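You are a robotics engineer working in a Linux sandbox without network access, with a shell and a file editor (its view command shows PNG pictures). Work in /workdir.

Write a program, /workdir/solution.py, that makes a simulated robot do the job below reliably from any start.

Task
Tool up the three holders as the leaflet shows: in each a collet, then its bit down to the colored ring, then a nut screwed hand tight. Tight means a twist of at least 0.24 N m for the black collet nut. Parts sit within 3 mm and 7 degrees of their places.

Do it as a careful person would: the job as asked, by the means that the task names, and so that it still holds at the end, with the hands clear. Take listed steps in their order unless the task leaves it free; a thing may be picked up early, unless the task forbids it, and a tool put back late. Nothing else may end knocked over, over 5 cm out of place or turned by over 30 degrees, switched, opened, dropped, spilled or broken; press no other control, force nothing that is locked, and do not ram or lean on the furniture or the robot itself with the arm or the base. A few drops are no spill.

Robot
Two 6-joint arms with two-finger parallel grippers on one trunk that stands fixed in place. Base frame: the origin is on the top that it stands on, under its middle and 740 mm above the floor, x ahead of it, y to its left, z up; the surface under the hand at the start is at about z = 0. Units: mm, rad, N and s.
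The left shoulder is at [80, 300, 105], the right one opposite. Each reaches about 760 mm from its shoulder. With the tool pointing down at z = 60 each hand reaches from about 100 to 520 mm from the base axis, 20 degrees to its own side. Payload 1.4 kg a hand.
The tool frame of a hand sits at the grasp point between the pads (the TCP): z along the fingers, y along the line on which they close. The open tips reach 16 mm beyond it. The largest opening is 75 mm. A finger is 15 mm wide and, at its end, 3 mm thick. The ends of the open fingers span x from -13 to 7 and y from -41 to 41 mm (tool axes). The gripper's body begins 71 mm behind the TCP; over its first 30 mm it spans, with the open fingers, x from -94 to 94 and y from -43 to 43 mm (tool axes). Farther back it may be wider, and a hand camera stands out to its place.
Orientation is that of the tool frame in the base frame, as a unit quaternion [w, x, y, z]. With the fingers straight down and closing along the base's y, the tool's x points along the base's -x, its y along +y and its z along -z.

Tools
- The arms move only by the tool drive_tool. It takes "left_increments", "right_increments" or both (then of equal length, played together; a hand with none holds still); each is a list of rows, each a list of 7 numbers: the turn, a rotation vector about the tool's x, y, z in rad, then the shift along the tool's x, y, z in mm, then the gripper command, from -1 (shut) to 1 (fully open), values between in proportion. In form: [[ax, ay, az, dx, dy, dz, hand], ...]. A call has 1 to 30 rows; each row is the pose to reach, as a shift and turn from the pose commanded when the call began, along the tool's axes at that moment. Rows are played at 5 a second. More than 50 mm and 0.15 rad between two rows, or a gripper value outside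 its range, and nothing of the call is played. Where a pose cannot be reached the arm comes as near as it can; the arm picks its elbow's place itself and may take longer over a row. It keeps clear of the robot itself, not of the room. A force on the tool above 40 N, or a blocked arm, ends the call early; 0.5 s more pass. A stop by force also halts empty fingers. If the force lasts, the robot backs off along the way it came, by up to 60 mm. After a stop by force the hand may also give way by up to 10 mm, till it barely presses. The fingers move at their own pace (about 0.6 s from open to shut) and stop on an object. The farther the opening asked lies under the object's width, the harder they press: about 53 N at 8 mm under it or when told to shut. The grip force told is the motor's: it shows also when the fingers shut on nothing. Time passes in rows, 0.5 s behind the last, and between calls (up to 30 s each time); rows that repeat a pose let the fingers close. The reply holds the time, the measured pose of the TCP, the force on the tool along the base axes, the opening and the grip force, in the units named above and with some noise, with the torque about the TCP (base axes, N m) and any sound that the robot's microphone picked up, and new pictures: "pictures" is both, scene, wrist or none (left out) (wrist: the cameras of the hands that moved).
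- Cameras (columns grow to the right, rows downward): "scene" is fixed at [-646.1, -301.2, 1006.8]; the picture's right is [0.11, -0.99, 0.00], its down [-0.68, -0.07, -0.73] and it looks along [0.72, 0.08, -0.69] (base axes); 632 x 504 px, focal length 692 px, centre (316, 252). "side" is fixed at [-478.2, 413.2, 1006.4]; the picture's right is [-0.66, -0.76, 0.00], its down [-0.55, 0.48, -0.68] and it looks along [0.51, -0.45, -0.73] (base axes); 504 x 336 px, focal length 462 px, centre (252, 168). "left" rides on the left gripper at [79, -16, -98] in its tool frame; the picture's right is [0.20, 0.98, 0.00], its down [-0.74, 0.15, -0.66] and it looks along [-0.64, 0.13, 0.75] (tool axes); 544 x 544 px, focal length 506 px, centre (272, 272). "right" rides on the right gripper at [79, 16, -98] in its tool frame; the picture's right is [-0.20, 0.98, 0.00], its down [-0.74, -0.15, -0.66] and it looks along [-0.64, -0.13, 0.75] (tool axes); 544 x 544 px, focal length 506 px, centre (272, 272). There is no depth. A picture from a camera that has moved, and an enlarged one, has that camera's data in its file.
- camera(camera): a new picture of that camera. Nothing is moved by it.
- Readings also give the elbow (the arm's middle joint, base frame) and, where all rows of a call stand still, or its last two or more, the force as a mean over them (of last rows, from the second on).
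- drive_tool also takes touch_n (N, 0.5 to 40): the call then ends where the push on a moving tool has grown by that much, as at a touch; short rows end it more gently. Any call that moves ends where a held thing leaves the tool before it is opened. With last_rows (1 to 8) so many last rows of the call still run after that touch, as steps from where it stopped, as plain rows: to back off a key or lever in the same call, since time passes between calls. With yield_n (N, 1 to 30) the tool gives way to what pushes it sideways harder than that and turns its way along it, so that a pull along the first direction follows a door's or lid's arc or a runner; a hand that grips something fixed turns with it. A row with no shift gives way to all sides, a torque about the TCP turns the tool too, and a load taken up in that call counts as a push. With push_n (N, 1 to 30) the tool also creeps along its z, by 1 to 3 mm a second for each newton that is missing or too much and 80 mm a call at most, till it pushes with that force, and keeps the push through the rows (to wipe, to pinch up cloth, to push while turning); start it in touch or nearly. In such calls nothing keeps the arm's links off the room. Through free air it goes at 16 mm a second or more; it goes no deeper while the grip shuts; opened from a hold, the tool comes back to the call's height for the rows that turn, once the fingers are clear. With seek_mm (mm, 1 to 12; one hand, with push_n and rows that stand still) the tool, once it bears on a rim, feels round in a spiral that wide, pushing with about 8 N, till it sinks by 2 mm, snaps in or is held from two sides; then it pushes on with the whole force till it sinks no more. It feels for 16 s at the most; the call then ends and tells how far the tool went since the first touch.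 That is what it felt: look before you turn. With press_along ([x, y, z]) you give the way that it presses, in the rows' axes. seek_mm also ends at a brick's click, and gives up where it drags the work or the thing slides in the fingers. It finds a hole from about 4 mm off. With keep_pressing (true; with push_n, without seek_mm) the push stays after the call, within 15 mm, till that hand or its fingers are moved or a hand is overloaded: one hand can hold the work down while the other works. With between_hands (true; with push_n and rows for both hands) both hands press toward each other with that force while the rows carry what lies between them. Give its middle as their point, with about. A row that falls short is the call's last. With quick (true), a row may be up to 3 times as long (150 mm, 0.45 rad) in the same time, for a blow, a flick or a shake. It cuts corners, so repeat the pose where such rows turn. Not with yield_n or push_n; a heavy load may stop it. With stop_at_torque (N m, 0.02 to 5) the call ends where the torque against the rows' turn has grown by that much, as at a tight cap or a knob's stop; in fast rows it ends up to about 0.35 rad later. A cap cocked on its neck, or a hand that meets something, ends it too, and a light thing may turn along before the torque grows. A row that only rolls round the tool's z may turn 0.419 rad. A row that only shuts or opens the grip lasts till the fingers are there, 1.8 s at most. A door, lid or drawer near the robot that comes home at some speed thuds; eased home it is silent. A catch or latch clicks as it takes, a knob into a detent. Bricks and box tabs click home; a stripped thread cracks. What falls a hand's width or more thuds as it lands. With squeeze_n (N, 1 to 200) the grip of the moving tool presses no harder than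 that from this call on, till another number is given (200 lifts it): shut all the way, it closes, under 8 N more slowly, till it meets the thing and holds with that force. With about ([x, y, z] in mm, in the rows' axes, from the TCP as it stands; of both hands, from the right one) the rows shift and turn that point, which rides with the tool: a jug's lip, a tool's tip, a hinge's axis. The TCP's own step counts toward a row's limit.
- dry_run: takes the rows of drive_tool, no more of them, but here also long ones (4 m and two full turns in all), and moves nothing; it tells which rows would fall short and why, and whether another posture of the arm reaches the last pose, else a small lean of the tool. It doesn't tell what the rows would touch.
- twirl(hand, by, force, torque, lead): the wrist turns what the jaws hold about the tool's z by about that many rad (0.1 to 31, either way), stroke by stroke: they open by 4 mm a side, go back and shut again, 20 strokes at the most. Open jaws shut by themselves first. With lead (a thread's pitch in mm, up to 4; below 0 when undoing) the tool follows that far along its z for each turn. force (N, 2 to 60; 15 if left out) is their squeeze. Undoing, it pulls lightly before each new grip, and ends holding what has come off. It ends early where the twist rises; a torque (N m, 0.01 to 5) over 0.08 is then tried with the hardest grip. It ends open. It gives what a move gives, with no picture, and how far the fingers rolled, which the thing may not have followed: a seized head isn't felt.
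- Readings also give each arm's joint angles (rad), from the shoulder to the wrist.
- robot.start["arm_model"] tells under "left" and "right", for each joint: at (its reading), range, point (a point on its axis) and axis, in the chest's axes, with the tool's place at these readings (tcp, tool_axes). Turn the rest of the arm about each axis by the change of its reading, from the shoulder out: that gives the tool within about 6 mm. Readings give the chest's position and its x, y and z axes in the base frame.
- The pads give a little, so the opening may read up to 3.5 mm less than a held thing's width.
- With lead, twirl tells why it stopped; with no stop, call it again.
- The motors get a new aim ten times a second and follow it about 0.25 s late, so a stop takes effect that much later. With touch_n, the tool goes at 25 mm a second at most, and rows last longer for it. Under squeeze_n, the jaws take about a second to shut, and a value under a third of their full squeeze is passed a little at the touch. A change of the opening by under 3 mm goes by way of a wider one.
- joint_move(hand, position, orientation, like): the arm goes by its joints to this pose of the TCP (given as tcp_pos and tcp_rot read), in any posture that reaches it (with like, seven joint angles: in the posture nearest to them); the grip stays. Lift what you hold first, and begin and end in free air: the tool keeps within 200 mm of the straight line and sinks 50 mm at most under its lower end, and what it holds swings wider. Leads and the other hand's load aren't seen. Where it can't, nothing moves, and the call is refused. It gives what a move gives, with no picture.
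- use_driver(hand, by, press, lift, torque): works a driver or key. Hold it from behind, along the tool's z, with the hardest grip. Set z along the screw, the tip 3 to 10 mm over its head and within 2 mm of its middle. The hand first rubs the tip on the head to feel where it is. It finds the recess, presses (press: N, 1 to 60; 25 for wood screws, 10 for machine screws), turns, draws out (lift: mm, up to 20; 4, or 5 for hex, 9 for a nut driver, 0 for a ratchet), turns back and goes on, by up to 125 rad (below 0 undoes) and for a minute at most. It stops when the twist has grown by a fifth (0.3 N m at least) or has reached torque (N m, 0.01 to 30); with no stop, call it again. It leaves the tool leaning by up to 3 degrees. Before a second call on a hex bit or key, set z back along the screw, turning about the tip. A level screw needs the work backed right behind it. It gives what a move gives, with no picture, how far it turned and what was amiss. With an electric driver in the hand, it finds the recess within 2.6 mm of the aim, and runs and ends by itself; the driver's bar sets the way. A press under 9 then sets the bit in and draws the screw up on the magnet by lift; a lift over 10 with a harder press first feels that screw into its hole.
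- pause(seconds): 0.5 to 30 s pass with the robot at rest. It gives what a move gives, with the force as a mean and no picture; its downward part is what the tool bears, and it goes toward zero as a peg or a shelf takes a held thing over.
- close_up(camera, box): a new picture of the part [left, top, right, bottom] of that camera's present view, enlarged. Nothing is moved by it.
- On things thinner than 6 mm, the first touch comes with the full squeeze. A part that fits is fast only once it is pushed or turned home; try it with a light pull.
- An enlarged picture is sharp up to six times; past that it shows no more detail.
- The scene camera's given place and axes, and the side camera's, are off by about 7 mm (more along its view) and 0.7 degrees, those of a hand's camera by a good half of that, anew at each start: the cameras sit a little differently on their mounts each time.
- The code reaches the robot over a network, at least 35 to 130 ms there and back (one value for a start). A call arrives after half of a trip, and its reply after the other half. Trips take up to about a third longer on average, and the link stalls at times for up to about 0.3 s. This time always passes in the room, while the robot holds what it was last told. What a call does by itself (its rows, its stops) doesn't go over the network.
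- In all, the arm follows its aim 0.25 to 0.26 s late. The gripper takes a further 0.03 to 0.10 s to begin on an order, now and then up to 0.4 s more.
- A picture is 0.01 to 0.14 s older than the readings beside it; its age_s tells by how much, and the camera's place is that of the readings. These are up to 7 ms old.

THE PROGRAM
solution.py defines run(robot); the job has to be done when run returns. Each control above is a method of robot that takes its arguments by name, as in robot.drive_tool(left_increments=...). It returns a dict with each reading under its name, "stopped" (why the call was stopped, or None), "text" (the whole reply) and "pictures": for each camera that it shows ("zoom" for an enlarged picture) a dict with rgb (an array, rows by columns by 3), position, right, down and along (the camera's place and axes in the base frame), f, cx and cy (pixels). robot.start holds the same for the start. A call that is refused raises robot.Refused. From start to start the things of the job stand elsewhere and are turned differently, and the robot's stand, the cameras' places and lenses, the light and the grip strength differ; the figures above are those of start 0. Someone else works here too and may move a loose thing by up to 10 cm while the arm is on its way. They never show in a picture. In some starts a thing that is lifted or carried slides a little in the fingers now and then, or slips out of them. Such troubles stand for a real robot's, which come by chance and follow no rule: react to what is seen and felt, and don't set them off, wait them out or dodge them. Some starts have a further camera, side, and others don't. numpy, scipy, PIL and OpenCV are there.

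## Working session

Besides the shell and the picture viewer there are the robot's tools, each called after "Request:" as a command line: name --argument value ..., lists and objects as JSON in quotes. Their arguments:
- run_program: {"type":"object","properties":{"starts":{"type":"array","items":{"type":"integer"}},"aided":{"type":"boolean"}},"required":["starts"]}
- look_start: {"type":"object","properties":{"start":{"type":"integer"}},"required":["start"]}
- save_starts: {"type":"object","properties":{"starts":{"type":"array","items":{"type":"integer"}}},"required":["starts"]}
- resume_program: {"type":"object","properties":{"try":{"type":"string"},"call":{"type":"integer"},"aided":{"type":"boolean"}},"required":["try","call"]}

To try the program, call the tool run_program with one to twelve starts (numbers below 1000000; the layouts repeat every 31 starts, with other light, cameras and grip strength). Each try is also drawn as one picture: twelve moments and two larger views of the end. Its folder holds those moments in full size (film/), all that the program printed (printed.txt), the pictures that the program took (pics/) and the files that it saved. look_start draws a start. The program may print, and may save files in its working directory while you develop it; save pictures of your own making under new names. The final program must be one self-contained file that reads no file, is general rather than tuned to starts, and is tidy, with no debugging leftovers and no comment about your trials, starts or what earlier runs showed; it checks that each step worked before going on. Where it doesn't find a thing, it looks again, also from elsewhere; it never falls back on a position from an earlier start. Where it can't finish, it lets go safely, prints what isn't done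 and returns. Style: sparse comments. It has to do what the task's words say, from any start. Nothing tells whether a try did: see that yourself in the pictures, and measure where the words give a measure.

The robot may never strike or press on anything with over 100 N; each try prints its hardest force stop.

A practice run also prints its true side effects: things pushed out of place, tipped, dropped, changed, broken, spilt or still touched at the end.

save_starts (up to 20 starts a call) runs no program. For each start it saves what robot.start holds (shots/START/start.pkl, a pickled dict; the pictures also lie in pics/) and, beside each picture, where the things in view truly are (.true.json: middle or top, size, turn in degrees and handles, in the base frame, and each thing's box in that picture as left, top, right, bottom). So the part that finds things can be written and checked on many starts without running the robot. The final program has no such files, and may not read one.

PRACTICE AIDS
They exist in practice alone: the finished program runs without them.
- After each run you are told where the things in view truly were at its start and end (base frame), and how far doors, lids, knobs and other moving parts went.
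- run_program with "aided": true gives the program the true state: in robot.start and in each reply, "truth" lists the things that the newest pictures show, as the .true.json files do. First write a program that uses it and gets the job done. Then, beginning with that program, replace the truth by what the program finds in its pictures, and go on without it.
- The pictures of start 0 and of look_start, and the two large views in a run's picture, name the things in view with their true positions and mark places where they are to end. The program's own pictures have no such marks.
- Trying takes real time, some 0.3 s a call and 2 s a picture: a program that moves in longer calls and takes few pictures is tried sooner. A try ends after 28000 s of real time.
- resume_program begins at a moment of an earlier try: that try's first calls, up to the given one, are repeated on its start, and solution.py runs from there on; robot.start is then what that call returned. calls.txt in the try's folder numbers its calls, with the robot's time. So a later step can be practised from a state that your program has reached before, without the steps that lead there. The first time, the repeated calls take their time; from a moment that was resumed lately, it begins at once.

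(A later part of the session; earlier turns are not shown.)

```bash
cd /workdir && cat src/a_geo.py src/b_fit.py src/c_things.py
```

```text
"""Tools up three holders: a collet, then its bit, then a nut screwed hand tight."""
import itertools
import math
from collections import namedtuple
from contextlib import suppress
from functools import cached_property, partial

import cv2
import numpy as np
from numpy.linalg import inv, norm
from scipy.sparse.csgraph import dijkstra
from scipy.spatial.transform import Rotation

UP = np.array([0., 0., 1.])
RNG = np.random.default_rng(0)


class Trouble(Exception):
    """A step did not work."""


# ---------------------------------------------------------------- geometry

def rx(a):
    c, s = math.cos(a), math.sin(a)
    return np.array([[1, 0, 0], [0, c, -s], [0, s, c]])


def ry(a):
    c, s = math.cos(a), math.sin(a)
    return np.array([[c, 0, s], [0, 1, 0], [-s, 0, c]])


def rz(a):
    c, s = math.cos(a), math.sin(a)
    return np.array([[c, -s, 0], [s, c, 0], [0, 0, 1]])


def turn(vector):
    return cv2.Rodrigues(np.asarray(vector, float))[0]


def rotvec(R):
    return Rotation.from_matrix(R).as_rotvec()


def pose(p=(0, 0, 0), R=np.eye(3)):
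    T = np.eye(4)
    T[:3, :3], T[:3, 3] = R, p
    return T


def apply(T, X):
    return np.asarray(X, float) @ T[:3, :3].T + T[:3, 3]


def shifted(T, d):
    return pose(T[:3, 3] + d, T[:3, :3])


def about(centre, R):
    return pose(centre - R @ centre, R)


def unit(v):
    return v / np.maximum(norm(v, axis=-1, keepdims=True), 1e-9)


def wrap(a):
    return (a + math.pi) % (2 * math.pi) - math.pi


def between(a, b):
    """The least rotation that takes direction a to direction b."""
    axis = np.cross(a, b)
    return turn(unit(axis) * math.atan2(norm(axis), a @ b))


def downward(yaw, tilt):
    """Fingers down, then tipped forward by tilt."""
    return rz(yaw) @ ry(math.pi - tilt)


LOW = np.array([-2.583, -1.536, 0.035, -1.536, 0.035, -2.059])
HIGH = np.array([3.019, 2.059, 3.054, 1.536, 3.107, 2.059])
LINKS = np.array([(60, 0, 105), (20, 0, 0), (0, 0, 264), (245, 0, 60), (73.95, 0, 0), (0, 0, 0)])
AXES = [2, 1, 1, 1, 2, 0]
FLANGE = pose((166.33, 0, -44), ry(math.pi / 2))


def senses(side):
    return np.array([side, 1, 1, 1, -side, side])


def chain(side, q):
    """Frames of the six joints and of the tool; side is 1 for the right arm, -1 for the left."""
    angles = np.moveaxis((q - np.array([0, 0, 1, 0, 1, 0]) * math.pi / 2) * senses(side), -1, 0)
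    frames, T = [], pose((0, -300 * side, 0))
    for link, axis, c, s in zip(LINKS, AXES, np.cos(angles), np.sin(angles)):
        step = np.tile(pose(link), c.shape + (1, 1))
        i, j = (axis + 1) % 3, (axis + 2) % 3
        step[..., i, i], step[..., i, j], step[..., j, i], step[..., j, j] = c, -s, s, c
        T = T @ step
        frames.append(T)
    return frames + [T @ FLANGE]


def forward(side, q):
    return chain(side, q)[-1]


def inverse(side, T, margin=0.03):
    R = T[:3, :3]
    w = apply(T, (-44, 0, -166.33)) - (60, -300 * side, 105)
    heading = math.atan2(w[1], w[0])
    B = rz(-heading) @ R
    pitch, swing = math.atan2(-B[2, 2], B[0, 2]), math.asin(min(1, max(-1, B[1, 2])))
    u = math.hypot(w[0], w[1]) - 73.95 * math.cos(pitch) - 20
    v = w[2] + 73.95 * math.sin(pitch)
    fore = math.hypot(245, 60)
    c = (u * u + v * v - 264 ** 2 - fore ** 2) / (2 * 264 * fore)
    if abs(c) > 0.985:
        return None
    bend = math.acos(c)
    q2 = math.atan2(u, v) - math.atan2(fore * math.sin(bend), 264 + fore * c)
    q3 = bend + math.atan2(60, 245)
    C = (ry(pitch) @ rz(swing)).T @ B @ ry(-math.pi / 2)
    q = np.array([side * heading, q2, q3, pitch - q2 - q3 + math.pi / 2,
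                  math.pi / 2 - side * swing, side * math.atan2(C[2, 1], C[1, 1])])
    return q if np.all((q > LOW + margin) & (q < HIGH - margin)) else None


def jacobian(side, q, point=None):
    F = chain(side, q)
    point = F[6][:3, 3] if point is None else point
    axes = np.array([f[:3, axis] for f, axis in zip(F, AXES)]) * senses(side)[:, None]
    return np.vstack([np.cross(axes, [point - f[:3, 3] for f in F[:6]]).T, axes.T])


# ---------------------------------------------------------------- fitting outlines to pictures

def segment(a, b, step):
    a, b = np.array(a, float), np.array(b, float)
    n = max(3, round(norm(b - a) / step))
    return np.hstack([a + (np.arange(n)[:, None] + 0.5) / n * (b - a), np.tile(unit(b - a), (n, 1))])


def from_cylinder(X, radius, bottom, top):
    out, over = np.hypot(X[..., 0], X[..., 1]) - radius, np.maximum(X[..., 2] - top, bottom - X[..., 2])
    return np.hypot(np.maximum(out, 0), np.maximum(over, 0)) + np.minimum(np.maximum(out, over), 0)


class Lathe:
    """A turned body: its section as (r, z), and which corners and walls of it show as edges."""

    def __init__(self, section, rings, walls=(), at=(0, 0, 0)):
        self.section, self.rings, self.walls = np.array(section, float), rings, walls
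        self.at = np.array(at, float)
        corners = self.section + np.where(self.section[:, :1] == 0, (-1, 26), (0, 26))
        solid = cv2.fillPoly(np.zeros((550, 150), np.uint8), [np.int32(corners * 80)], 1, shift=4)
        self.solid = cv2.erode(solid, np.ones((3, 3), np.uint8)) > 0

    def edges(self, eye):
        out = []
        for r, z in self.section[self.rings]:
            a = np.linspace(0, 2 * math.pi, int(24 + 2 * r), endpoint=False)
            c, s = np.cos(a), np.sin(a)
            out.append(np.c_[r * c, r * s, z + 0 * a, -s, c, 0 * a])
        e = eye - self.at
        for (r0, z0), (r1, z1) in (self.section[i:i + 2] for i in self.walls):
            half = math.acos(np.clip((r0 + (r1 - r0) / (z1 - z0) * (e[2] - z0)) / norm(e[:2]), -1, 1))
            for a in math.atan2(e[1], e[0]) + np.array([-half, half]):
                out.append(segment(rz(a) @ (r0, 0, z0), rz(a) @ (r1, 0, z1), 2))
        return np.vstack(out) + np.r_[self.at, 0, 0, 0]

    def holds(self, X):
        X = X - self.at
        r, z = np.hypot(X[..., 0], X[..., 1]) * 5 + 0.5, X[..., 2] * 5 + 130.5
        return self.solid[np.clip(z, 0, 549).astype(int), np.minimum(r, 149).astype(int)]

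    def distance(self, X):
        r, z = self.section.T
        shoulder, X = z[r > r.max() - 0.5].max(), X - self.at
        return np.minimum(from_cylinder(X, r.max(), z.min(), shoulder),
                          from_cylinder(X, r[z > shoulder].max(initial=0), z.min(), z.max()))


class Block:
    def __init__(self, length, width, height):
        self.half = np.array([length, width, height]) / 2

    def edges(self, eye):
        x, y, h = self.half
        return np.vstack([line for z in (0, 2 * h) for s in (-1, 1) for line in (
            segment((5 - x, s * y, z), (x - 5, s * y, z), 5), segment((s * x, 4 - y, z), (s * x, y - 4, z), 5))])

    def holds(self, X):
        return (abs(X - UP * self.half) < self.half - 0.15).all(-1)

    def distance(self, X):
        d = abs(X - UP * self.half) - self.half
        return norm(np.maximum(d, 0), axis=-1) + np.minimum(d.max(-1), 0)


class Wire:
    """Edges that always show, as runs of points."""

    def __init__(self, runs, step):
        self.points = np.vstack([segment(a, b, step) for run in runs for a, b in zip(run, run[1:])])

    def edges(self, eye):
        return self.points

    def holds(self, X):
        return np.zeros(X.shape[:-1], bool)


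class Card(Wire):
    """The leaflet: a sheet of six panels that leans back over its foot."""

    FACE = pose((0, -96, 7), rx(-math.pi / 6))

    def __init__(self):
        runs = [[(-210, 0, -3), (210, 0, -3), (210, 0, 297), (-210, 0, 297), (-210, 0, -3)]]
        runs += [[(-202.5, 0, v), (202.5, 0, v)] for v in (7, 135, 265)]
        runs += [[(x, 0, 7), (x, 0, 265)] for x in (-202.5, -66.5, 66.5, 202.5)]
        super().__init__([apply(self.FACE, run) for run in runs], 9)

    def holds(self, X):
        return self.distance(X) < -6

    def distance(self, X):
        x, y, z = np.moveaxis(X, -1, 0)
        section = np.maximum.reduce([-apply(inv(self.FACE), X)[..., 1], z - 265, y + z / 6 - 99, -101 - y])
        ends = abs(x) - 210
        return np.hypot(np.maximum(section, 0), np.maximum(ends, 0)) + np.minimum(np.maximum(section, ends), 0) - 4


def hidden(bodies, X, eye, reach=130):
    rays = X[:, None] + unit(eye - X)[:, None] * np.geomspace(0.4, reach, 56)[:, None]
    return np.any([body.holds(rays).any(1) for body in bodies], axis=0)


class Picture:
    def __init__(self, shot):
        self.rgb, self.f, self.centre = shot['rgb'], shot['f'], np.array([shot['cx'], shot['cy']])
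        self.size = np.array(self.rgb.shape[1::-1])
        u, _, v = np.linalg.svd(np.array([shot['right'], shot['down'], shot['along']], float).T)
        self.pose = pose(shot['position'], u @ v)

    def pixel(self, Y):
        return self.centre + self.f * Y[..., :2] / np.maximum(Y[..., 2:], 1)

    def ray(self, uv):
        xy = (np.asarray(uv) - self.centre) / self.f
        return unit(np.concatenate([xy, np.ones_like(xy[..., :1])], -1))

    def grid(self, step):
        return np.stack(np.meshgrid(*(np.arange(0, n, step) + step / 2 for n in self.size)), -1)

    def shows(self, Y, border=4):
        uv = self.pixel(Y)
        return (Y[..., 2] > 30) & ((uv > border) & (uv < self.size - border)).all(-1)

    @cached_property
    def tone(self):
        return cv2.GaussianBlur(np.sqrt(self.rgb.astype(np.float32) + 8), (0, 0), 1.0)

    @cached_property
    def gradient(self):
        gx, gy = cv2.Sobel(self.tone, -1, 1, 0) / 8, cv2.Sobel(self.tone, -1, 0, 1) / 8
        g = np.sqrt(((gx + 1j * gy) ** 2).sum(2))
        return g, np.median(abs(g))

    @cached_property
    def edge_distance(self):
        """For each of eight directions, how far it is to an edge that faces that way."""
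        g, noise = self.gradient
        gx, gy = (np.int16(np.clip(part * 50 / noise, -2e4, 2e4)) for part in (g.real, g.imag))
        edge = cv2.Canny(gx, gy, 130, 220, L2gradient=True) > 0
        facing = np.angle(g) * 8 / math.pi
        return np.array([cv2.distanceTransform(np.uint8(~edge | (abs((facing - k + 4) % 8 - 4) > 1)), cv2.DIST_L2, 3)
                         for k in range(8)])

    def nearest_edge(self, uv, normal, reach):
        """Offset along each normal to the likeliest edge, and that edge's weight from 0 to 1."""
        t = np.arange(-reach - 1, reach + 1.01, 0.5)
        profile = 0
        for k in (-1.5, 0, 1.5):
            at = np.float32(uv[:, None] + t[:, None] * normal[:, None] + k * normal[:, None, ::-1] * (1, -1) - 0.5)
            profile = profile + cv2.remap(self.tone, at, None, cv2.INTER_LINEAR, borderMode=cv2.BORDER_REPLICATE) / 3
        g = norm(profile[:, 2:] - profile[:, :-2], axis=2) / self.gradient[1]
        a, b, c, t = g[:, :-2], g[:, 1:-1], g[:, 2:], t[2:-2]
        merit = ((b >= a) & (b > c)) * np.minimum(b, 7 + 0.1 * b) * np.exp(-(t / reach) ** 2)
        i = np.arange(len(uv)), merit.argmax(1)
        offset = t[i[1]] + 0.25 * (a[i] - c[i]) / np.minimum(a[i] - 2 * b[i] + c[i], -1e-6)
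        return offset, np.where(merit[i] > 0, np.clip((b[i] - 1.5) / 3, 0, 1), 0)


class Fit:
    """The pose T of bodies in a camera's frame, found from their edges.

    spread maps six standard normal numbers to a shift and a turn about pivot, away from the guess."""

    def __init__(self, bodies, guess, pivot, spread, covered=None):
        self.bodies, self.guess, self.spread, self.covered = bodies, guess, spread, covered
        self.pivot, self.u = np.array(pivot, float), np.zeros(6)
        self.score, self.count, self.sureness = 0., 0, np.zeros((6, 6))

    @property
    def T(self):
        d = self.spread @ self.u
        return shifted(about(apply(self.guess, self.pivot), turn(d[3:])) @ self.guess, d[:3])

    @property
    def covariance(self):
        return self.spread @ inv(self.sureness / 9 + 0.01 * np.eye(6)) @ self.spread.T

    def outline(self):
        T = self.T
        eye = inv(T)[:3, 3]
        E = np.vstack([body.edges(eye) for body in self.bodies])
        E = E[~hidden(self.bodies, E[:, :3], eye)]
        return E[~self.covered(apply(T, E[:, :3]))] if self.covered and len(E) else E

    def project(self, picture, E):
        """Pixels, image normals and pixel motion per u of the points that the picture shows."""
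        T = self.T
        Y = apply(T, E[:, :3])
        keep = picture.shows(Y)
        Y = Y[keep]
        uv = picture.pixel(Y)
        normal = unit(picture.pixel(Y + 0.05 * E[keep, 3:] @ T[:3, :3].T) - uv)[:, ::-1] * (1, -1)
        moves = self.spread[:3].T + np.cross(self.spread[3:].T, (Y - apply(T, self.pivot))[:, None])
        J = picture.f / Y[:, None, 2:] * (moves[..., :2] - (Y[:, :2] / Y[:, 2:])[:, None] * moves[..., 2:])
        return uv, normal, J

    def search(self, picture, tries=3000):
        uv, normal, J = self.project(picture, self.outline())
        if len(uv) < 15:
            return self
        pick = RNG.permutation(len(uv))[:260]
        uv, J = np.float32(uv[pick].ravel()), np.float32(J[pick].transpose(1, 0, 2).reshape(6, -1))
        w, h = picture.size
        layer = np.round(np.arctan2(normal[pick, 1], normal[pick, 0]) * 8 / math.pi).astype(int) % 8 * w * h
        table = picture.edge_distance.ravel()

        def cost(U, cap):
            at = (uv + np.float32(U - self.u) @ J).astype(np.int32)
            d = table[layer + np.clip(at[:, 1::2], 0, h - 1) * w + np.clip(at[:, ::2], 0, w - 1)]
            return np.minimum(d, cap).mean(1) / cap + 0.002 * (U ** 2).sum(1)

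        U = np.vstack([self.u, RNG.normal(size=(tries, 6)) * 1.3])
        U = U[np.argsort(np.concatenate([cost(part, 9) for part in np.array_split(U, 8)]))[:160]]
        for cap, rounds in ((7, 20), (4, 30), (2.5, 30)):
            costs = cost(U, cap)
            for _ in range(rounds):
                a, b, c = (U[RNG.permutation(len(U))] for _ in range(3))
                near = norm((U[:, None] - U[np.argsort(costs)[:24]]) * norm(J, axis=1), axis=2).argmin(1)
                base = np.where(RNG.random((len(U), 1)) < 0.5, U[np.argsort(costs)[near]], c)
                trial = base + (a - b) * RNG.uniform(0, 0.9, (len(U), 1)) ** 2
                new = cost(trial, cap)
                U, costs = np.where((new < costs)[:, None], trial, U), np.minimum(new, costs)
        self.u = U[costs.argmin()]
        return self

    def refine(self, pictures, reaches=(4, 3, 2.5, 2)):
        for reach in reaches:
            E = self.outline()
            A, offset, weight = [], [], []
            for picture in pictures:
                uv, normal, J = self.project(picture, E)
                if len(uv):
                    d, w = picture.nearest_edge(uv, normal, reach)
                    A.append((J * normal[:, None]).sum(2)), offset.append(d), weight.append(w)
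            if not A:
                self.score, self.count = 0., 0
                break
            A, offset, weight = np.vstack(A), np.concatenate(offset), np.concatenate(weight)
            step = np.zeros(6)
            for scale in reach * np.array([1, 0.7, 0.5, 0.4, 0.35, 0.35]):
                w = weight / (1 + ((A @ step - offset) / scale) ** 2) ** 2
                self.sureness = A.T @ (A * w[:, None])
                step = np.linalg.solve(self.sureness + 2 * np.eye(6), A.T @ (w * offset) - 2 * self.u)
            self.u = self.u + step
            self.score, self.count = np.mean(weight * (abs(A @ step - offset) < 1.2)), len(offset)
        return self


# ---------------------------------------------------------------- the things

MOUTH = 78.0
RING_IN_STAND = 26.3
COLOURS = ('blue', 'green', 'red')
HOLDER_X = (-85, 0, 85)
SLOT_X = (-50, 0, 50)
SHANK = 24.3


def holder_body(x):
    return Lathe([(0, 29), (23, 30), (23, 34), (19.5, 38), (23, 42), (23, 46), (14.6, 46), (15, 64.05), (11.95, 64.05),
                  (12.5, 77.1), (11.7, MOUTH), (10.57, MOUTH), (7.5, 54), (0, 54)], [1, 2, 4, 5, 6, 7, 8, 10, 11],
                 [6, 8], (x, 0, 0))


def collet_body(at=(0, 0, 0)):
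    return Lathe([(7.85, 0.7), (10.28, 20.4), (8.4, 21.4), (8.4, 23.4), (10.27, 23.4), (10.27, 30.07), (9.58, 31),
                  (4.33, 31), (3.21, 29.4), (3.2, 0)], [0, 1, 4, 5, 6, 7, 8], [0, 4], at)


def nut_body(at=(0, 0, 0)):
    return Lathe([(17.3, 0.4), (17.5, 17.9), (15.5, 21), (7.45, 21), (7.45, 18), (12.6, 18), (12.6, 0)],
                 [0, 1, 2, 3], [0], at)


def bit_body(colour, at=(0, 0, 0)):
    """The origin is at the underside of the ring."""
    low = [(0, -SHANK), (3, -SHANK), (3, 0), (5.94, 0), (5.94, 8.4)]
    if colour == 'blue':
        return Lathe(low + [(3, 8.4), (3, 41.4), (0, 44)], [1, 3, 4, 6], [1, 3, 5], at)
    if colour == 'green':
        return Lathe(low + [(3, 8.4), (3, 16), (5.97, 16), (5.97, 36.6), (0, 37.5)], [1, 3, 4, 7, 8], [1, 3, 7], at)
    return Lathe(low + [(1.8, 8.4), (1.8, 32), (4, 34.5), (4, 37.5), (0, 40)], [1, 3, 4], [1, 3, 5], at)


# Heights from a part's origin: its foot and top, where the fingertips end, and the edge that has to find its hole.
# seat is the height of that origin once the part lies in a holder, and play is how well it has to be aimed.
Kind = namedtuple('Kind', 'name number body width foot top low lead seat play')
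COLLET = Kind('collet', 3, collet_body, 20.5, 0, 31, 21.5, 0, 57.5, 1.0)
NUT = Kind('nut', 3, nut_body, 35, 0, 21, 4, 18, 77, 0.7)
BITS = {colour: Kind(colour + ' bit', 1, partial(bit_body, colour), 12, -SHANK, top, 1.5, -SHANK, 88.5, 0.5)
        for colour, top in zip(COLOURS, (44, 37.5, 40))}
NUT_TIGHT, PITCH = 70.7, 1.5


def standing(kind):
    return pose(-UP * kind.foot)


def upturned(kind):
    return pose(UP * kind.top, ry(math.pi))


def lying(kind):
    return pose(UP * 7.8, ry(1.45)) if kind is COLLET else pose(UP * kind.width / 2, ry(math.pi / 2))


RACK = [Block(250, 80.1, 29.5)] + [holder_body(x) for x in HOLDER_X]
STAND = [Block(147.4, 29.3, 25.1)] + [Lathe([(0, 20), (4.47, 20), (4.47, 25.8), (0, 25.8)], [2], at=(x, 0, 0))
                                      for x in (-65.6, 65.6)]
TRAY = Block(166, 46, 11)

FINGER_RUNS = ([(7, 23.6, -50), (6.8, 7.6, -11.2), (6.7, 3, 15)],
               [(5.5, 0, 16), (-4.4, 0, 16), (-16.3, 0, 3), (-55.5, 2.8, -40)])
FINGERTIPS = FINGER_RUNS[1][:3]
PAD = np.array([0., 0., 11.])


def finger_thickness(z):
    return np.interp(z, (-50, -11.2, 15), (23.6, 7.6, 3))


def finger_back(z):
    return np.interp(z, (-70, -40, 3, 16), (-95, -55.5, -16.3, -4.4))


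def behind_fingers(X, eye, gap):
    """Which points, given in the tool's frame, the fingers or the palm hide from the eye."""
    d = X - eye

    def crossing(axis, value):
        t = (value - eye[axis]) / np.where(abs(d[:, axis]) < 1e-6, 1e-6, d[:, axis])
        return (t > 0) & (t < 1), (eye + t[:, None] * d).T

    met, (x, y, z) = crossing(0, 6.8)
    out = met & ((z < -66) | (z < 16.7) & (abs(y) > gap / 2 - 0.7) & (abs(y) < gap / 2 + finger_thickness(z) + 0.9))
    for s in (-1, 1):
        met, (x, y, z) = crossing(1, s * (gap / 2 - 0.3))
        out |= met & (z < 16.7) & (x < 7.5) & (x > finger_back(z) - 1)
    return out


def hand_spheres(side, gap):
    """Spheres (x, y, z, radius) in the tool's frame that enclose the hand and its camera."""
    finger = [(4, 1.5, 13, 3), (-2, 1.5, 13, 3), (2, 2, 6, 5), (-7, 2, 6, 5), (0, 3, -4, 7), (-14, 3, -5, 7),
              (-2, 6, -20, 10), (-27, 5, -21, 9), (-6, 9, -38, 13), (-40, 8, -40, 13),
              (-8, 12, -57, 16), (-40, 12, -58, 16), (-74, 12, -63, 17)]
    body = [(x, s * 20, -88, 25) for x in (-16, -45, -74) for s in (-1, 1)]
    rest = [(-44, 0, -115, 36), (-44, 0, -145, 36), (88, 18 * side, -109, 17), (55, 12 * side, -116, 11),
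            (20, 6 * side, -123, 11)]
    return np.array([(x, s * (gap / 2 + y), z, r) for s in (-1, 1) for x, y, z, r in finger] + body + rest, float)


# Spheres round the links, each in the frame of its joint.
LINK_SPHERES = {1: [(0, 0, 65, 42), (0, 0, 130, 38), (0, 0, 195, 42)],
                2: [(0, 0, 0, 48), (40, 0, 50, 48), (100, 0, 60, 38), (150, 0, 60, 33), (195, 0, 60, 33)],
                3: [(0, 0, 0, 40), (35, 0, 45, 34)],
                4: [(0, 0, 0, 38), (0, 0, 55, 40)]}
LINK_COUNT = sum(map(len, LINK_SPHERES.values()))
FINGER_COUNT = 26
PLINTH = Block(76, 200, 70)
MAST = np.array([(0, 0, 10, 54), (0, 0, 35, 52), (-8, 0, 70, 42), (-125, 0, 675, 80)]
                + [(12 - 0.315 * z, 0, z, 24) for z in range(100, 640, 22)], float)
```

```bash
cd /workdir && cat src/d_est.py src/e_arm.py
```

```text
# ---------------------------------------------------------------- where things are

class Estimate:
    """One Kalman filter over the errors of the arms and cameras and the places of the things."""

    def __init__(self):
        self.x, self.P, self.slots = np.zeros(0), np.zeros((0, 0)), {}

    def __getitem__(self, key):
        return self.x[self.slots[key]]

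    def put(self, key, mean, sigma):
        if key not in self.slots:
            self.slots[key] = np.arange(len(sigma)) + len(self.x)
            self.x, self.P = np.pad(self.x, (0, len(sigma))), np.pad(self.P, (0, len(sigma)))
        i = self.slots[key]
        self.x[i], self.P[i], self.P[:, i] = mean, 0, 0
        self.P[i, i] = np.square(sigma)

    def slope(self, keys, function):
        value = function()
        J = np.zeros((len(value), len(self.x)))
        for i in np.concatenate([self.slots[key] for key in keys]):
            self.x[i] += 1e-5
            J[:, i] = (function() - value) / 1e-5
            self.x[i] -= 1e-5
        return value, J

    def spread(self, keys, function, noise):
        J = self.slope(keys, function)[1]
        return np.linalg.cholesky(J @ self.P @ J.T + noise)

    def correct(self, keys, miss, noise):
        """Moves the estimate so that miss() comes to zero; a surprising measurement counts for less."""
        before = self.x.copy()
        for _ in range(2):
            r, J = self.slope(keys, miss)
            r = r - J @ (self.x - before)
            S = J @ self.P @ J.T
            surprise = r @ np.linalg.solve(S + noise, r)
            K = self.P @ J.T @ inv(S + noise * max(1, surprise / 12))
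            self.x = before - K @ r
        self.P = self.P - K @ J @ self.P
        self.P = (self.P + self.P.T) / 2


def difference(A, B, pivot):
    return np.r_[apply(A, pivot) - apply(B, pivot), rotvec(A[:3, :3] @ B[:3, :3].T)]


class Thing:
    """Something on the table; rest is how it lies there."""

    def __init__(self, estimate, bodies, place, rest=np.eye(4), sigma=60):
        self.estimate, self.bodies, self.rest = estimate, list(bodies), rest
        self.seen_by = set()
        self.slack = np.diag(np.square(np.repeat([0.8, 0.004] if abs(rest[2, 2]) > 0.9 else [1.5, 0.05], 3)))
        estimate.put(self, place, (sigma, sigma, 0.2))

    @property
    def T(self):
        x, y, yaw = self.estimate[self]
        return pose((x, y, 0), rz(yaw)) @ self.rest


class Part:
    """A collet, bit or nut. It rests on a support, which may be a thing of its own, or it is in a hand."""

    def __init__(self, kind):
        self.kind, self.shape = kind, kind.body()
        self.support = self.body = self.in_hand = self.tilt = None
        self.failures = 0
        self.middle = UP * (kind.foot + kind.top) / 2

    def put(self, support, at=(0, 0, 0)):
        self.lift()
        self.support, self.body = support, self.kind.body(at)
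        support.bodies.append(self.body)
        return self

    def lift(self):
        if self.support:
            self.support.bodies.remove(self.body)
        self.support = self.body = None

    @property
    def T(self):
        return self.support.T @ pose(self.body.at)

    @property
    def column(self):
        """Its body and those that it rests on."""
        return [body for body in self.support.bodies if isinstance(body, Block) or norm((body.at - self.body.at)[:2]) < 1]

    @property
    def p(self):
        return apply(self.T, self.middle)


class Sight:
    """The pictures taken from one place by one camera."""

    def __init__(self, owner, shot, locate, blocked):
        self.owner, self.pictures, self.locate, self.blocked = owner, [Picture(shot)], locate, blocked
        self.bench = owner.bench

    @property
    def T(self):
        return self.locate()

    def close_up(self, points, least):
        wide = self.pictures[0]
        uv = self.pixel(points)
        half = min(max(np.ptp(uv, axis=0).max() / 2, least), 200) * wide.size / wide.size.min()
        middle = np.clip((uv.min(0) + uv.max(0)) / 2, half, wide.size - half)
        box = [int(v) for v in np.r_[middle - half, middle + half]]
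        return self.bench.robot.close_up(camera=self.owner.name, box=box)['pictures']['zoom']

    def zoom(self, points, least=60):
        """Adds a close-up of the given points."""
        self.pictures.append(Picture(self.close_up(points, least)))

    def closer(self, points, least=42):
        return Sight(self.owner, self.close_up(points, least), self.locate, self.blocked)

    def pixel(self, X):
        return self.pictures[0].pixel(apply(inv(self.T), X))

    def ground(self, uv, height):
        T = self.T
        ray = self.pictures[0].ray(uv) @ T[:3, :3].T
        return T[:3, 3] + ray * (height - T[2, 3]) / np.minimum(ray[..., 2:], -0.05)

    def covered(self, X, but=None):
        T = self.T
        return self.blocked(apply(inv(T), X)) | self.bench.hides(X, T[:3, 3], but)

    def sees(self, X, but=None, border=8):
        X = np.atleast_2d(X)
        return self.pictures[0].shows(apply(inv(self.T), X), border) & ~self.covered(X, but)

    def cover(self, but):
        return lambda Y: self.covered(apply(self.T, Y), but)

    def fit(self, bodies, guess, pivot, spread, covered):
        size = abs(spread[:3]).sum(1).max()
        fit = Fit(bodies, guess, pivot, spread, covered).search(self.pictures[0], 20000 if size > 8 else 3000)
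        if size > 8:
            narrow = np.minimum(norm(spread, axis=1), (2, 2, 3, 0.02, 0.02, 0.02))
            second = Fit(bodies, fit.T, pivot, np.diag(narrow), covered).search(self.pictures[0])
            fit.u = np.linalg.solve(spread, difference(second.T, guess, pivot))
        fit.refine(self.pictures[:1])
        return fit.refine(self.pictures, (6, 4, 3, 2, 2)) if len(self.pictures) > 1 else fit

    def fit_near(self, bodies, T, pivot, sigma, but=None):
        """Fits bodies near a pose in the room; sigma is the leeway in its shifts and turns."""
        into = inv(self.T)
        spread = np.kron(np.eye(2), into[:3, :3]) @ np.diag(sigma)
        return self.fit(bodies, into @ T, pivot, spread, self.cover(but))

    def accept(self, thing, fit):
        thing.seen_by.add(self.owner)
        self.bench.estimate.correct((self.owner, thing), lambda: difference(inv(self.T) @ thing.T, fit.T, fit.pivot),
                                    fit.covariance + thing.slack)

    def find(self, thing, pivot, least=0.55):
        """Fits a thing where it is expected; gives its pose as this sight shows it, or None."""
        guess = inv(self.T) @ thing.T
        spread = self.bench.estimate.spread((self.owner, thing), lambda: difference(inv(self.T) @ thing.T, guess, pivot),
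                                            thing.slack * 2)
        fit = self.fit(thing.bodies, guess, pivot, spread, self.cover(thing))
        if fit.score < least or fit.count < 50:
            return None
        self.accept(thing, fit)
        return self.T @ fit.T

    @cached_property
    def colours(self):
        """Log colours of the picture, relative to the table's."""
        picture = self.pictures[0]
        logs = np.log(cv2.GaussianBlur(picture.rgb.astype(np.float32), (0, 0), 0.8) + 10)
        sample = logs[::4, ::4][self.open[::4, ::4] & on_bench(self.ground(picture.grid(4), 0))]
        sample = sample if len(sample) > 200 else logs[::4, ::4].reshape(-1, 3)
        blueness = sample[:, 2] - sample[:, 0]
        return logs - np.median(sample[blueness >= np.percentile(blueness, 75)], axis=0)

    @cached_property
    def open(self):
        """The pixels that the robot does not block."""
        picture = self.pictures[0]
        X = self.ground(picture.grid(4), 0)
        blocked = self.blocked(apply(inv(self.T), X.reshape(-1, 3))).reshape(X.shape[:2])
        return ~np.kron(blocked, np.ones((4, 4), bool))[:picture.size[1], :picture.size[0]]


def on_bench(X):
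    return (X[..., 0] > -120) & (np.hypot(X[..., 0] - 60, X[..., 1] + 150) < 900) & (X[..., 1] < 520)


def behind_spheres(X, eye, spheres):
    way, centres = unit(X - eye), spheres[:, :3] - eye
    along = np.clip(way @ centres.T, 0, norm(X - eye, axis=1)[:, None])
    return ((centres ** 2).sum(1) - 2 * along * (way @ centres.T) + along ** 2 < (0.85 * spheres[:, 3]) ** 2).any(1)


class Camera:
    """A camera that stands in the room."""

    def __init__(self, bench, name):
        self.bench, self.name = bench, name
        bench.estimate.put(self, 0, (7, 7, 10, 0.009, 0.009, 0.009))

    def sight(self, shot=None):
        shot = shot or self.bench.robot.camera(camera=self.name)['pictures'][self.name]
        told, spheres = Picture(shot).pose, np.vstack([MAST] + [arm.outline() for arm in self.bench.arms])

        def locate():
            e = self.bench.estimate[self]
            return told @ pose(e[:3], turn(e[3:]))

        return Sight(self, shot, locate, lambda Y: behind_spheres(apply(locate(), Y), told[:3, 3], spheres))

# ---------------------------------------------------------------- the arms

# Friction holds a joint until its command leads it by LAG (forwards, backwards).
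# A one-row pulse that exceeds this by more than KICK moves the joint by GAIN of the rest.
LAG = np.array([(10, 21.5, 18, 25, 20, 17), (10, 27, 25, 26, 19, 21)]) / 1000
KICK = np.array([(11, 10.5, 10, 2, 5, 5), (11, 18, 10, 2, 5, 5)]) / 1000
GAIN = np.array([0.6, 0.56, 0.5, 0.34, 0.38, 0.35])
SHOULDER = np.eye(6)[1]
MIDDLE = np.array([0.4, 0.3, 1.4, 1.3, 1.57, 0])


class Arm:
    def __init__(self, bench, name):
        self.bench, self.name = bench, name
        self.robot, self.estimate = robot, estimate = bench.robot, bench.estimate
        self.side = 1 if name == 'right' else -1
        self.foot = np.array([60., -300. * self.side, 0.])
        self.read(robot.start)
        self.command, self.adrift, self.opening, self.held, self.at_work = None, True, 75., None, False
        self.stickiness, self.wary, self.handicap = np.zeros((2, 6)), 0, 0.4 * (self.side < 0)
        self.lens = Picture(robot.start['pictures'][name])
        self.mount = inv(forward(self.side, self.q)) @ self.lens.pose
        self.calibrate_mount(self.lens)
        # Joint offsets and gains, shift and lean of the foot, turn of the camera.
        estimate.put(self, 0, np.repeat([0.02, 0.035, 0.01, 10, 0.012, 0.005], [3, 3, 6, 3, 3, 3]))
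        estimate.correct([self], lambda: (self.tool - forward(self.side, self.q))[:3, 3], 64 * np.eye(3))

    def calibrate_mount(self, picture):
        runs = [(np.array(run) + (0, self.gap / 2, 0)) * (1, s, 1) for run in FINGER_RUNS for s in (-1, 1)]
        spread = np.diag([4, 4, 4, 0.004, 0.004, 0.004])
        fit = Fit([Wire(runs, 1.7)], inv(self.mount), self.mount[:3, 3], spread).search(picture, 10000)
        self.calibrated = fit.refine([picture]).score > 0.75
        if self.calibrated:
            self.mount = inv(fit.T)

    def read(self, reply):
        self.reply, name = reply, self.name
        q = np.array(reply[name + '_joint angles'])[[0, 1, 3, 4, 5, 6]]
        told = pose(reply[name + '_tcp_pos'], Rotation.from_quat(np.roll(reply[name + '_tcp_rot'], -1)).as_matrix())
        w = np.repeat([1 / 0.07, 1 / 8e-4], 3)
        A = np.vstack([jacobian(self.side, q) * w[:, None], np.eye(6) / 4e-4])
        b = np.r_[difference(told, forward(self.side, q), (0, 0, 0)) * w, np.zeros(6)]
        self.q = q + np.linalg.lstsq(A, b, rcond=None)[0]
        self.gap = reply[name + '_finger_gap']
        self.force, self.moment = np.array(reply[name + '_force']), np.array(reply[name + '_moment'])

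    @property
    def base(self):
        e = self.estimate[self]
        return shifted(about(self.foot, turn(e[15:18])), e[12:15])

    def frames(self, q):
        e, base = self.estimate[self], self.base
        return [base @ frame for frame in chain(self.side, q + e[:6] + e[6:12] * (q - MIDDLE))]

    @property
    def tool(self):
        return self.frames(self.q)[-1]

    @property
    def eye(self):
        """The camera in the tool's frame."""
        return self.mount @ pose(R=turn(self.estimate[self][18:]))

    def joints(self, T, margin=0.04):
        """The readings at which the tool truly has pose T, or None."""
        e, q = self.estimate[self], inverse(self.side, inv(self.base) @ T, -0.2)
        if q is not None:
            q = (q - e[:6] + e[6:12] * MIDDLE) / (1 + e[6:12])
            if np.all((q > LOW + margin) & (q < HIGH - margin)):
                return q
        return None

    def reach(self, T):
        q = self.joints(T, -0.02)
        if q is None:
            raise Trouble('a pose is out of reach')
        return q

    def spheres(self, Q, opening, as_read=False):
        """Spheres round the links, the fingers, the hand and its load, for each of the joint positions Q."""
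        hand = hand_spheres(self.side, opening)
        if self.held:
            kind = self.held.kind
            axis = np.linspace(kind.foot + 5, kind.top - 5, 5)[:, None] * UP
            hand = np.vstack([hand, np.c_[apply(self.held.in_hand, axis), np.full(5, kind.width / 2 + 1)]])
        frames = chain(self.side, np.atleast_2d(Q)) if as_read else self.frames(np.atleast_2d(Q))
        groups = [(frames[joint], np.array(group, float)) for joint, group in [*LINK_SPHERES.items(), (6, hand)]]
        centres = [group[:, :3] @ T[:, :3, :3].transpose(0, 2, 1) + T[:, None, :3, 3] for T, group in groups]
        return np.hstack(centres), np.concatenate([group[:, 3] for _, group in groups])

    @property
    def pedestal(self):
        return np.array([(*apply(self.base, self.foot + UP * z), 50) for z in (20, 65, 110)])

    def outline(self):
        centres, radii = self.spheres(self.q, self.gap)
        return np.vstack([self.pedestal, np.c_[centres[0], radii]])

    @property
    def other(self):
        return next(arm for arm in self.bench.arms if arm is not self)

    def sight(self):
        shots = self.reply.get('pictures') or {}
        shot = shots[self.name] if self.name in shots else self.robot.camera(camera=self.name)['pictures'][self.name]
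        q, gap, eye, held = self.q, self.gap, self.eye, self.held
        spheres = np.vstack([MAST, self.other.outline(), self.outline()[:8]])
        T = self.tool @ eye

        def blocked(Y):
            X = apply(eye, Y)
            out = behind_fingers(X, eye[:3, 3], gap) | behind_spheres(apply(T, Y), T[:3, 3], spheres)
            if held:
                into = inv(held.in_hand)
                start = eye[:3, 3] + unit(X - eye[:3, 3]) * np.minimum(norm(X - eye[:3, 3], axis=1), 180)[:, None]
                out |= hidden([held.shape], apply(into, start), apply(into, eye[:3, 3]))
            return out

        return Sight(self, shot, lambda: self.frames(q)[-1] @ self.eye, blocked)

    def inspect(self, sight):
        """Finds how the held part sits between the fingers."""
        part, eye = self.held, self.eye
        into = np.kron(np.eye(2), eye[:3, :3].T)

        def covered(Y):
            return behind_fingers(apply(eye, Y), eye[:3, 3], self.gap) | self.bench.hides(apply(sight.T, Y), sight.T[:3, 3])

        fits = []
        for slip in (1, 3.5):
            spread = into @ np.diag([1.5 * slip, 0.6, 1.5 * slip, 0.015, 0.035 * slip, 0.015])
            fits.append(sight.fit([part.shape], inv(eye) @ part.in_hand, UP * (part.kind.low + 5), spread, covered))
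            if fits[-1].score > 0.75:
                break
        fit = max(fits, key=lambda fit: fit.score)
        if fit.score < 0.45:
            raise Trouble(f'the {part.kind.name} does not show between the fingers')
        part.in_hand = eye @ fit.T

    def hold_still(self):
        """Makes the present pose the commanded one."""
        self.command = forward(self.side, np.clip(self.q, LOW + 0.005, HIGH - 0.005))
        w = np.roll(Rotation.from_matrix(self.command[:3, :3]).as_quat(), 1)
        with suppress(self.robot.Refused):
            self.read(self.robot.joint_move(hand=self.name, position=self.command[:3, 3].tolist(), orientation=w.tolist()))
            self.adrift = False

    def play(self, commands, opening=None, look=False, **options):
        """Plays joint commands, one row each, and gives the reason if the robot stopped early."""
        if self.adrift:
            self.hold_still()
        self.opening = self.opening if opening is None else opening
        poses = [self.command]
        for goal in forward(self.side, np.clip(commands, LOW + 0.002, HIGH - 0.002)):
            start = poses[-1]
            d = difference(goal, start, (0, 0, 0))
            n = math.ceil(max(norm(d[:3]) / 48, norm(d[3:]) / 0.145, 1))
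            poses += [pose(start[:3, 3] + d[:3] * k / n, turn(d[3:] * k / n) @ start[:3, :3]) for k in range(1, n + 1)]
        for first in range(1, len(poses), 30):
            steps = inv(self.command) @ np.array(poses[first:first + 30])
            rows = [[*rotvec(T[:3, :3]).tolist(), *T[:3, 3].tolist(), self.opening / 37.5 - 1] for T in steps]
            wanted = {'pictures': 'wrist'} if look and first + 30 >= len(poses) else {}
            self.read(self.robot.drive_tool(**{self.name + '_increments': rows}, **wanted, **options))
            self.command = self.command @ steps[-1]
            if self.held and self.gap < 1.5:
                self.adrift = True
                raise Trouble(f'the {self.held.kind.name} has slipped out')
            if self.reply['stopped'] or 'short by' in self.reply['text']:
                self.adrift = True
                self.wary += 5 * ('would meet' in self.reply['text'])
                return self.reply['stopped'] or 'the arm fell short'
        return None

    def lag(self, Q, way):
        """By how much the command has to lead each joint to move it that way; the shoulder takes more at a long reach."""
        reach = norm((chain(self.side, Q)[5][..., :3, 3] - self.foot)[..., :2], axis=-1, keepdims=True)
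        return np.where(way > 0, *LAG) * np.clip(way / 0.002, -1, 1) * (1 + SHOULDER * (reach - 320) / 423)

    def follow(self, way, relax=True, **options):
        """Moves through joint positions, leading each joint by what its friction takes."""
        way = np.array(way)
        led = way + self.lag(way, way[np.minimum(np.arange(len(way)) + 1, len(way) - 1)] - np.vstack([self.q, way[:-1]]))
        return self.play([*led, led[-1], way[-1]] if relax else led, **options)

    def line(self, goal, step, start=None):
        start = self.tool if start is None else start
        d = difference(goal, start, (0, 0, 0))
        n = math.ceil(max(norm(d[:3]) / step, norm(d[3:]) / 0.12, 1))
        return [self.reach(pose(start[:3, 3] + d[:3] * k / n, turn(d[3:] * k / n) @ start[:3, :3])) for k in range(1, n + 1)]

    def glide(self, goal, step=15, **options):
        return self.follow(self.line(goal, step), **options)

    def raised(self, q, height):
        return q + SHOULDER * height / jacobian(self.side, q)[2, 1]

    def lower(self, depth, least=0):
        """Lowers the hand by the shoulder alone: friction holds the other joints, so it does not stray."""
        end = np.maximum(self.raised(self.q, -depth), self.q + SHOULDER * least)
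        return self.follow(np.linspace(self.q, end, 2 + int(abs(depth) / 2.5))[1:])

    def grip(self, opening, **options):
        return self.play([self.q] * 2, opening, **options)

    def nudge(self, error):
        """Moves the joints by small amounts: by a pulse, or for more by a short steady lead."""
        start, sign, size = self.q, np.sign(error), abs(error)
        which, far = ((sign < 0).astype(int), np.arange(6)), size > 0.012
        lead = self.lag(start, sign) + sign * self.stickiness[which]
        steady, pulse = far * (error + lead), ~far * (lead + sign * KICK[which] + error / GAIN)
        self.play([start + steady] * 2 * int(far.any()) + [start + steady + pulse, start + error * np.where(far, 1, 0.6)])
        short = sign * (error - self.q + start) / np.where(far, 1, GAIN)
        self.stickiness[which] = np.clip(self.stickiness[which] + np.clip(0.5 * short, -0.004, 0.005), -0.012, 0.018)

    def settle(self, goal, point, sideways, height=1.5, tries=10):
        """Brings a point of the tool to where it is in pose goal, by wrist and shoulder alone if that leaves it straight."""
        target, wanted = apply(goal, point), self.reach(goal)
        for attempt in range(tries + 1):
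            miss, error = target - apply(self.tool, point), wanted - self.q
            J, turning = np.split(jacobian(self.side, self.q, apply(forward(self.side, self.q), point)), 2)
            there = norm(miss[:2]) < sideways and abs(miss[2]) < height and norm(turning @ error) < 0.04
            if there or attempt == tries:
                return there
            for move in (np.zeros(6), error * (abs(error) > (0.006, 0.012, 0.012, 0.02, 0.02, 0.02))):
                rest = miss - J @ move
                sweep = np.linalg.solve(J[:2, 3:5], rest[:2])
                if abs(rest[2] - J[2, 3:5] @ sweep) < 0.7 * height:
                    move[3:5] += sweep
                else:
                    move[[1, 3, 4]] += np.linalg.solve(J[:, [1, 3, 4]], rest)
                if norm(turning @ (error - move)) < 0.032:
                    break
            self.nudge(move * (abs(move) * np.maximum(norm(J, axis=0), 60) > 0.4 * sideways))
```

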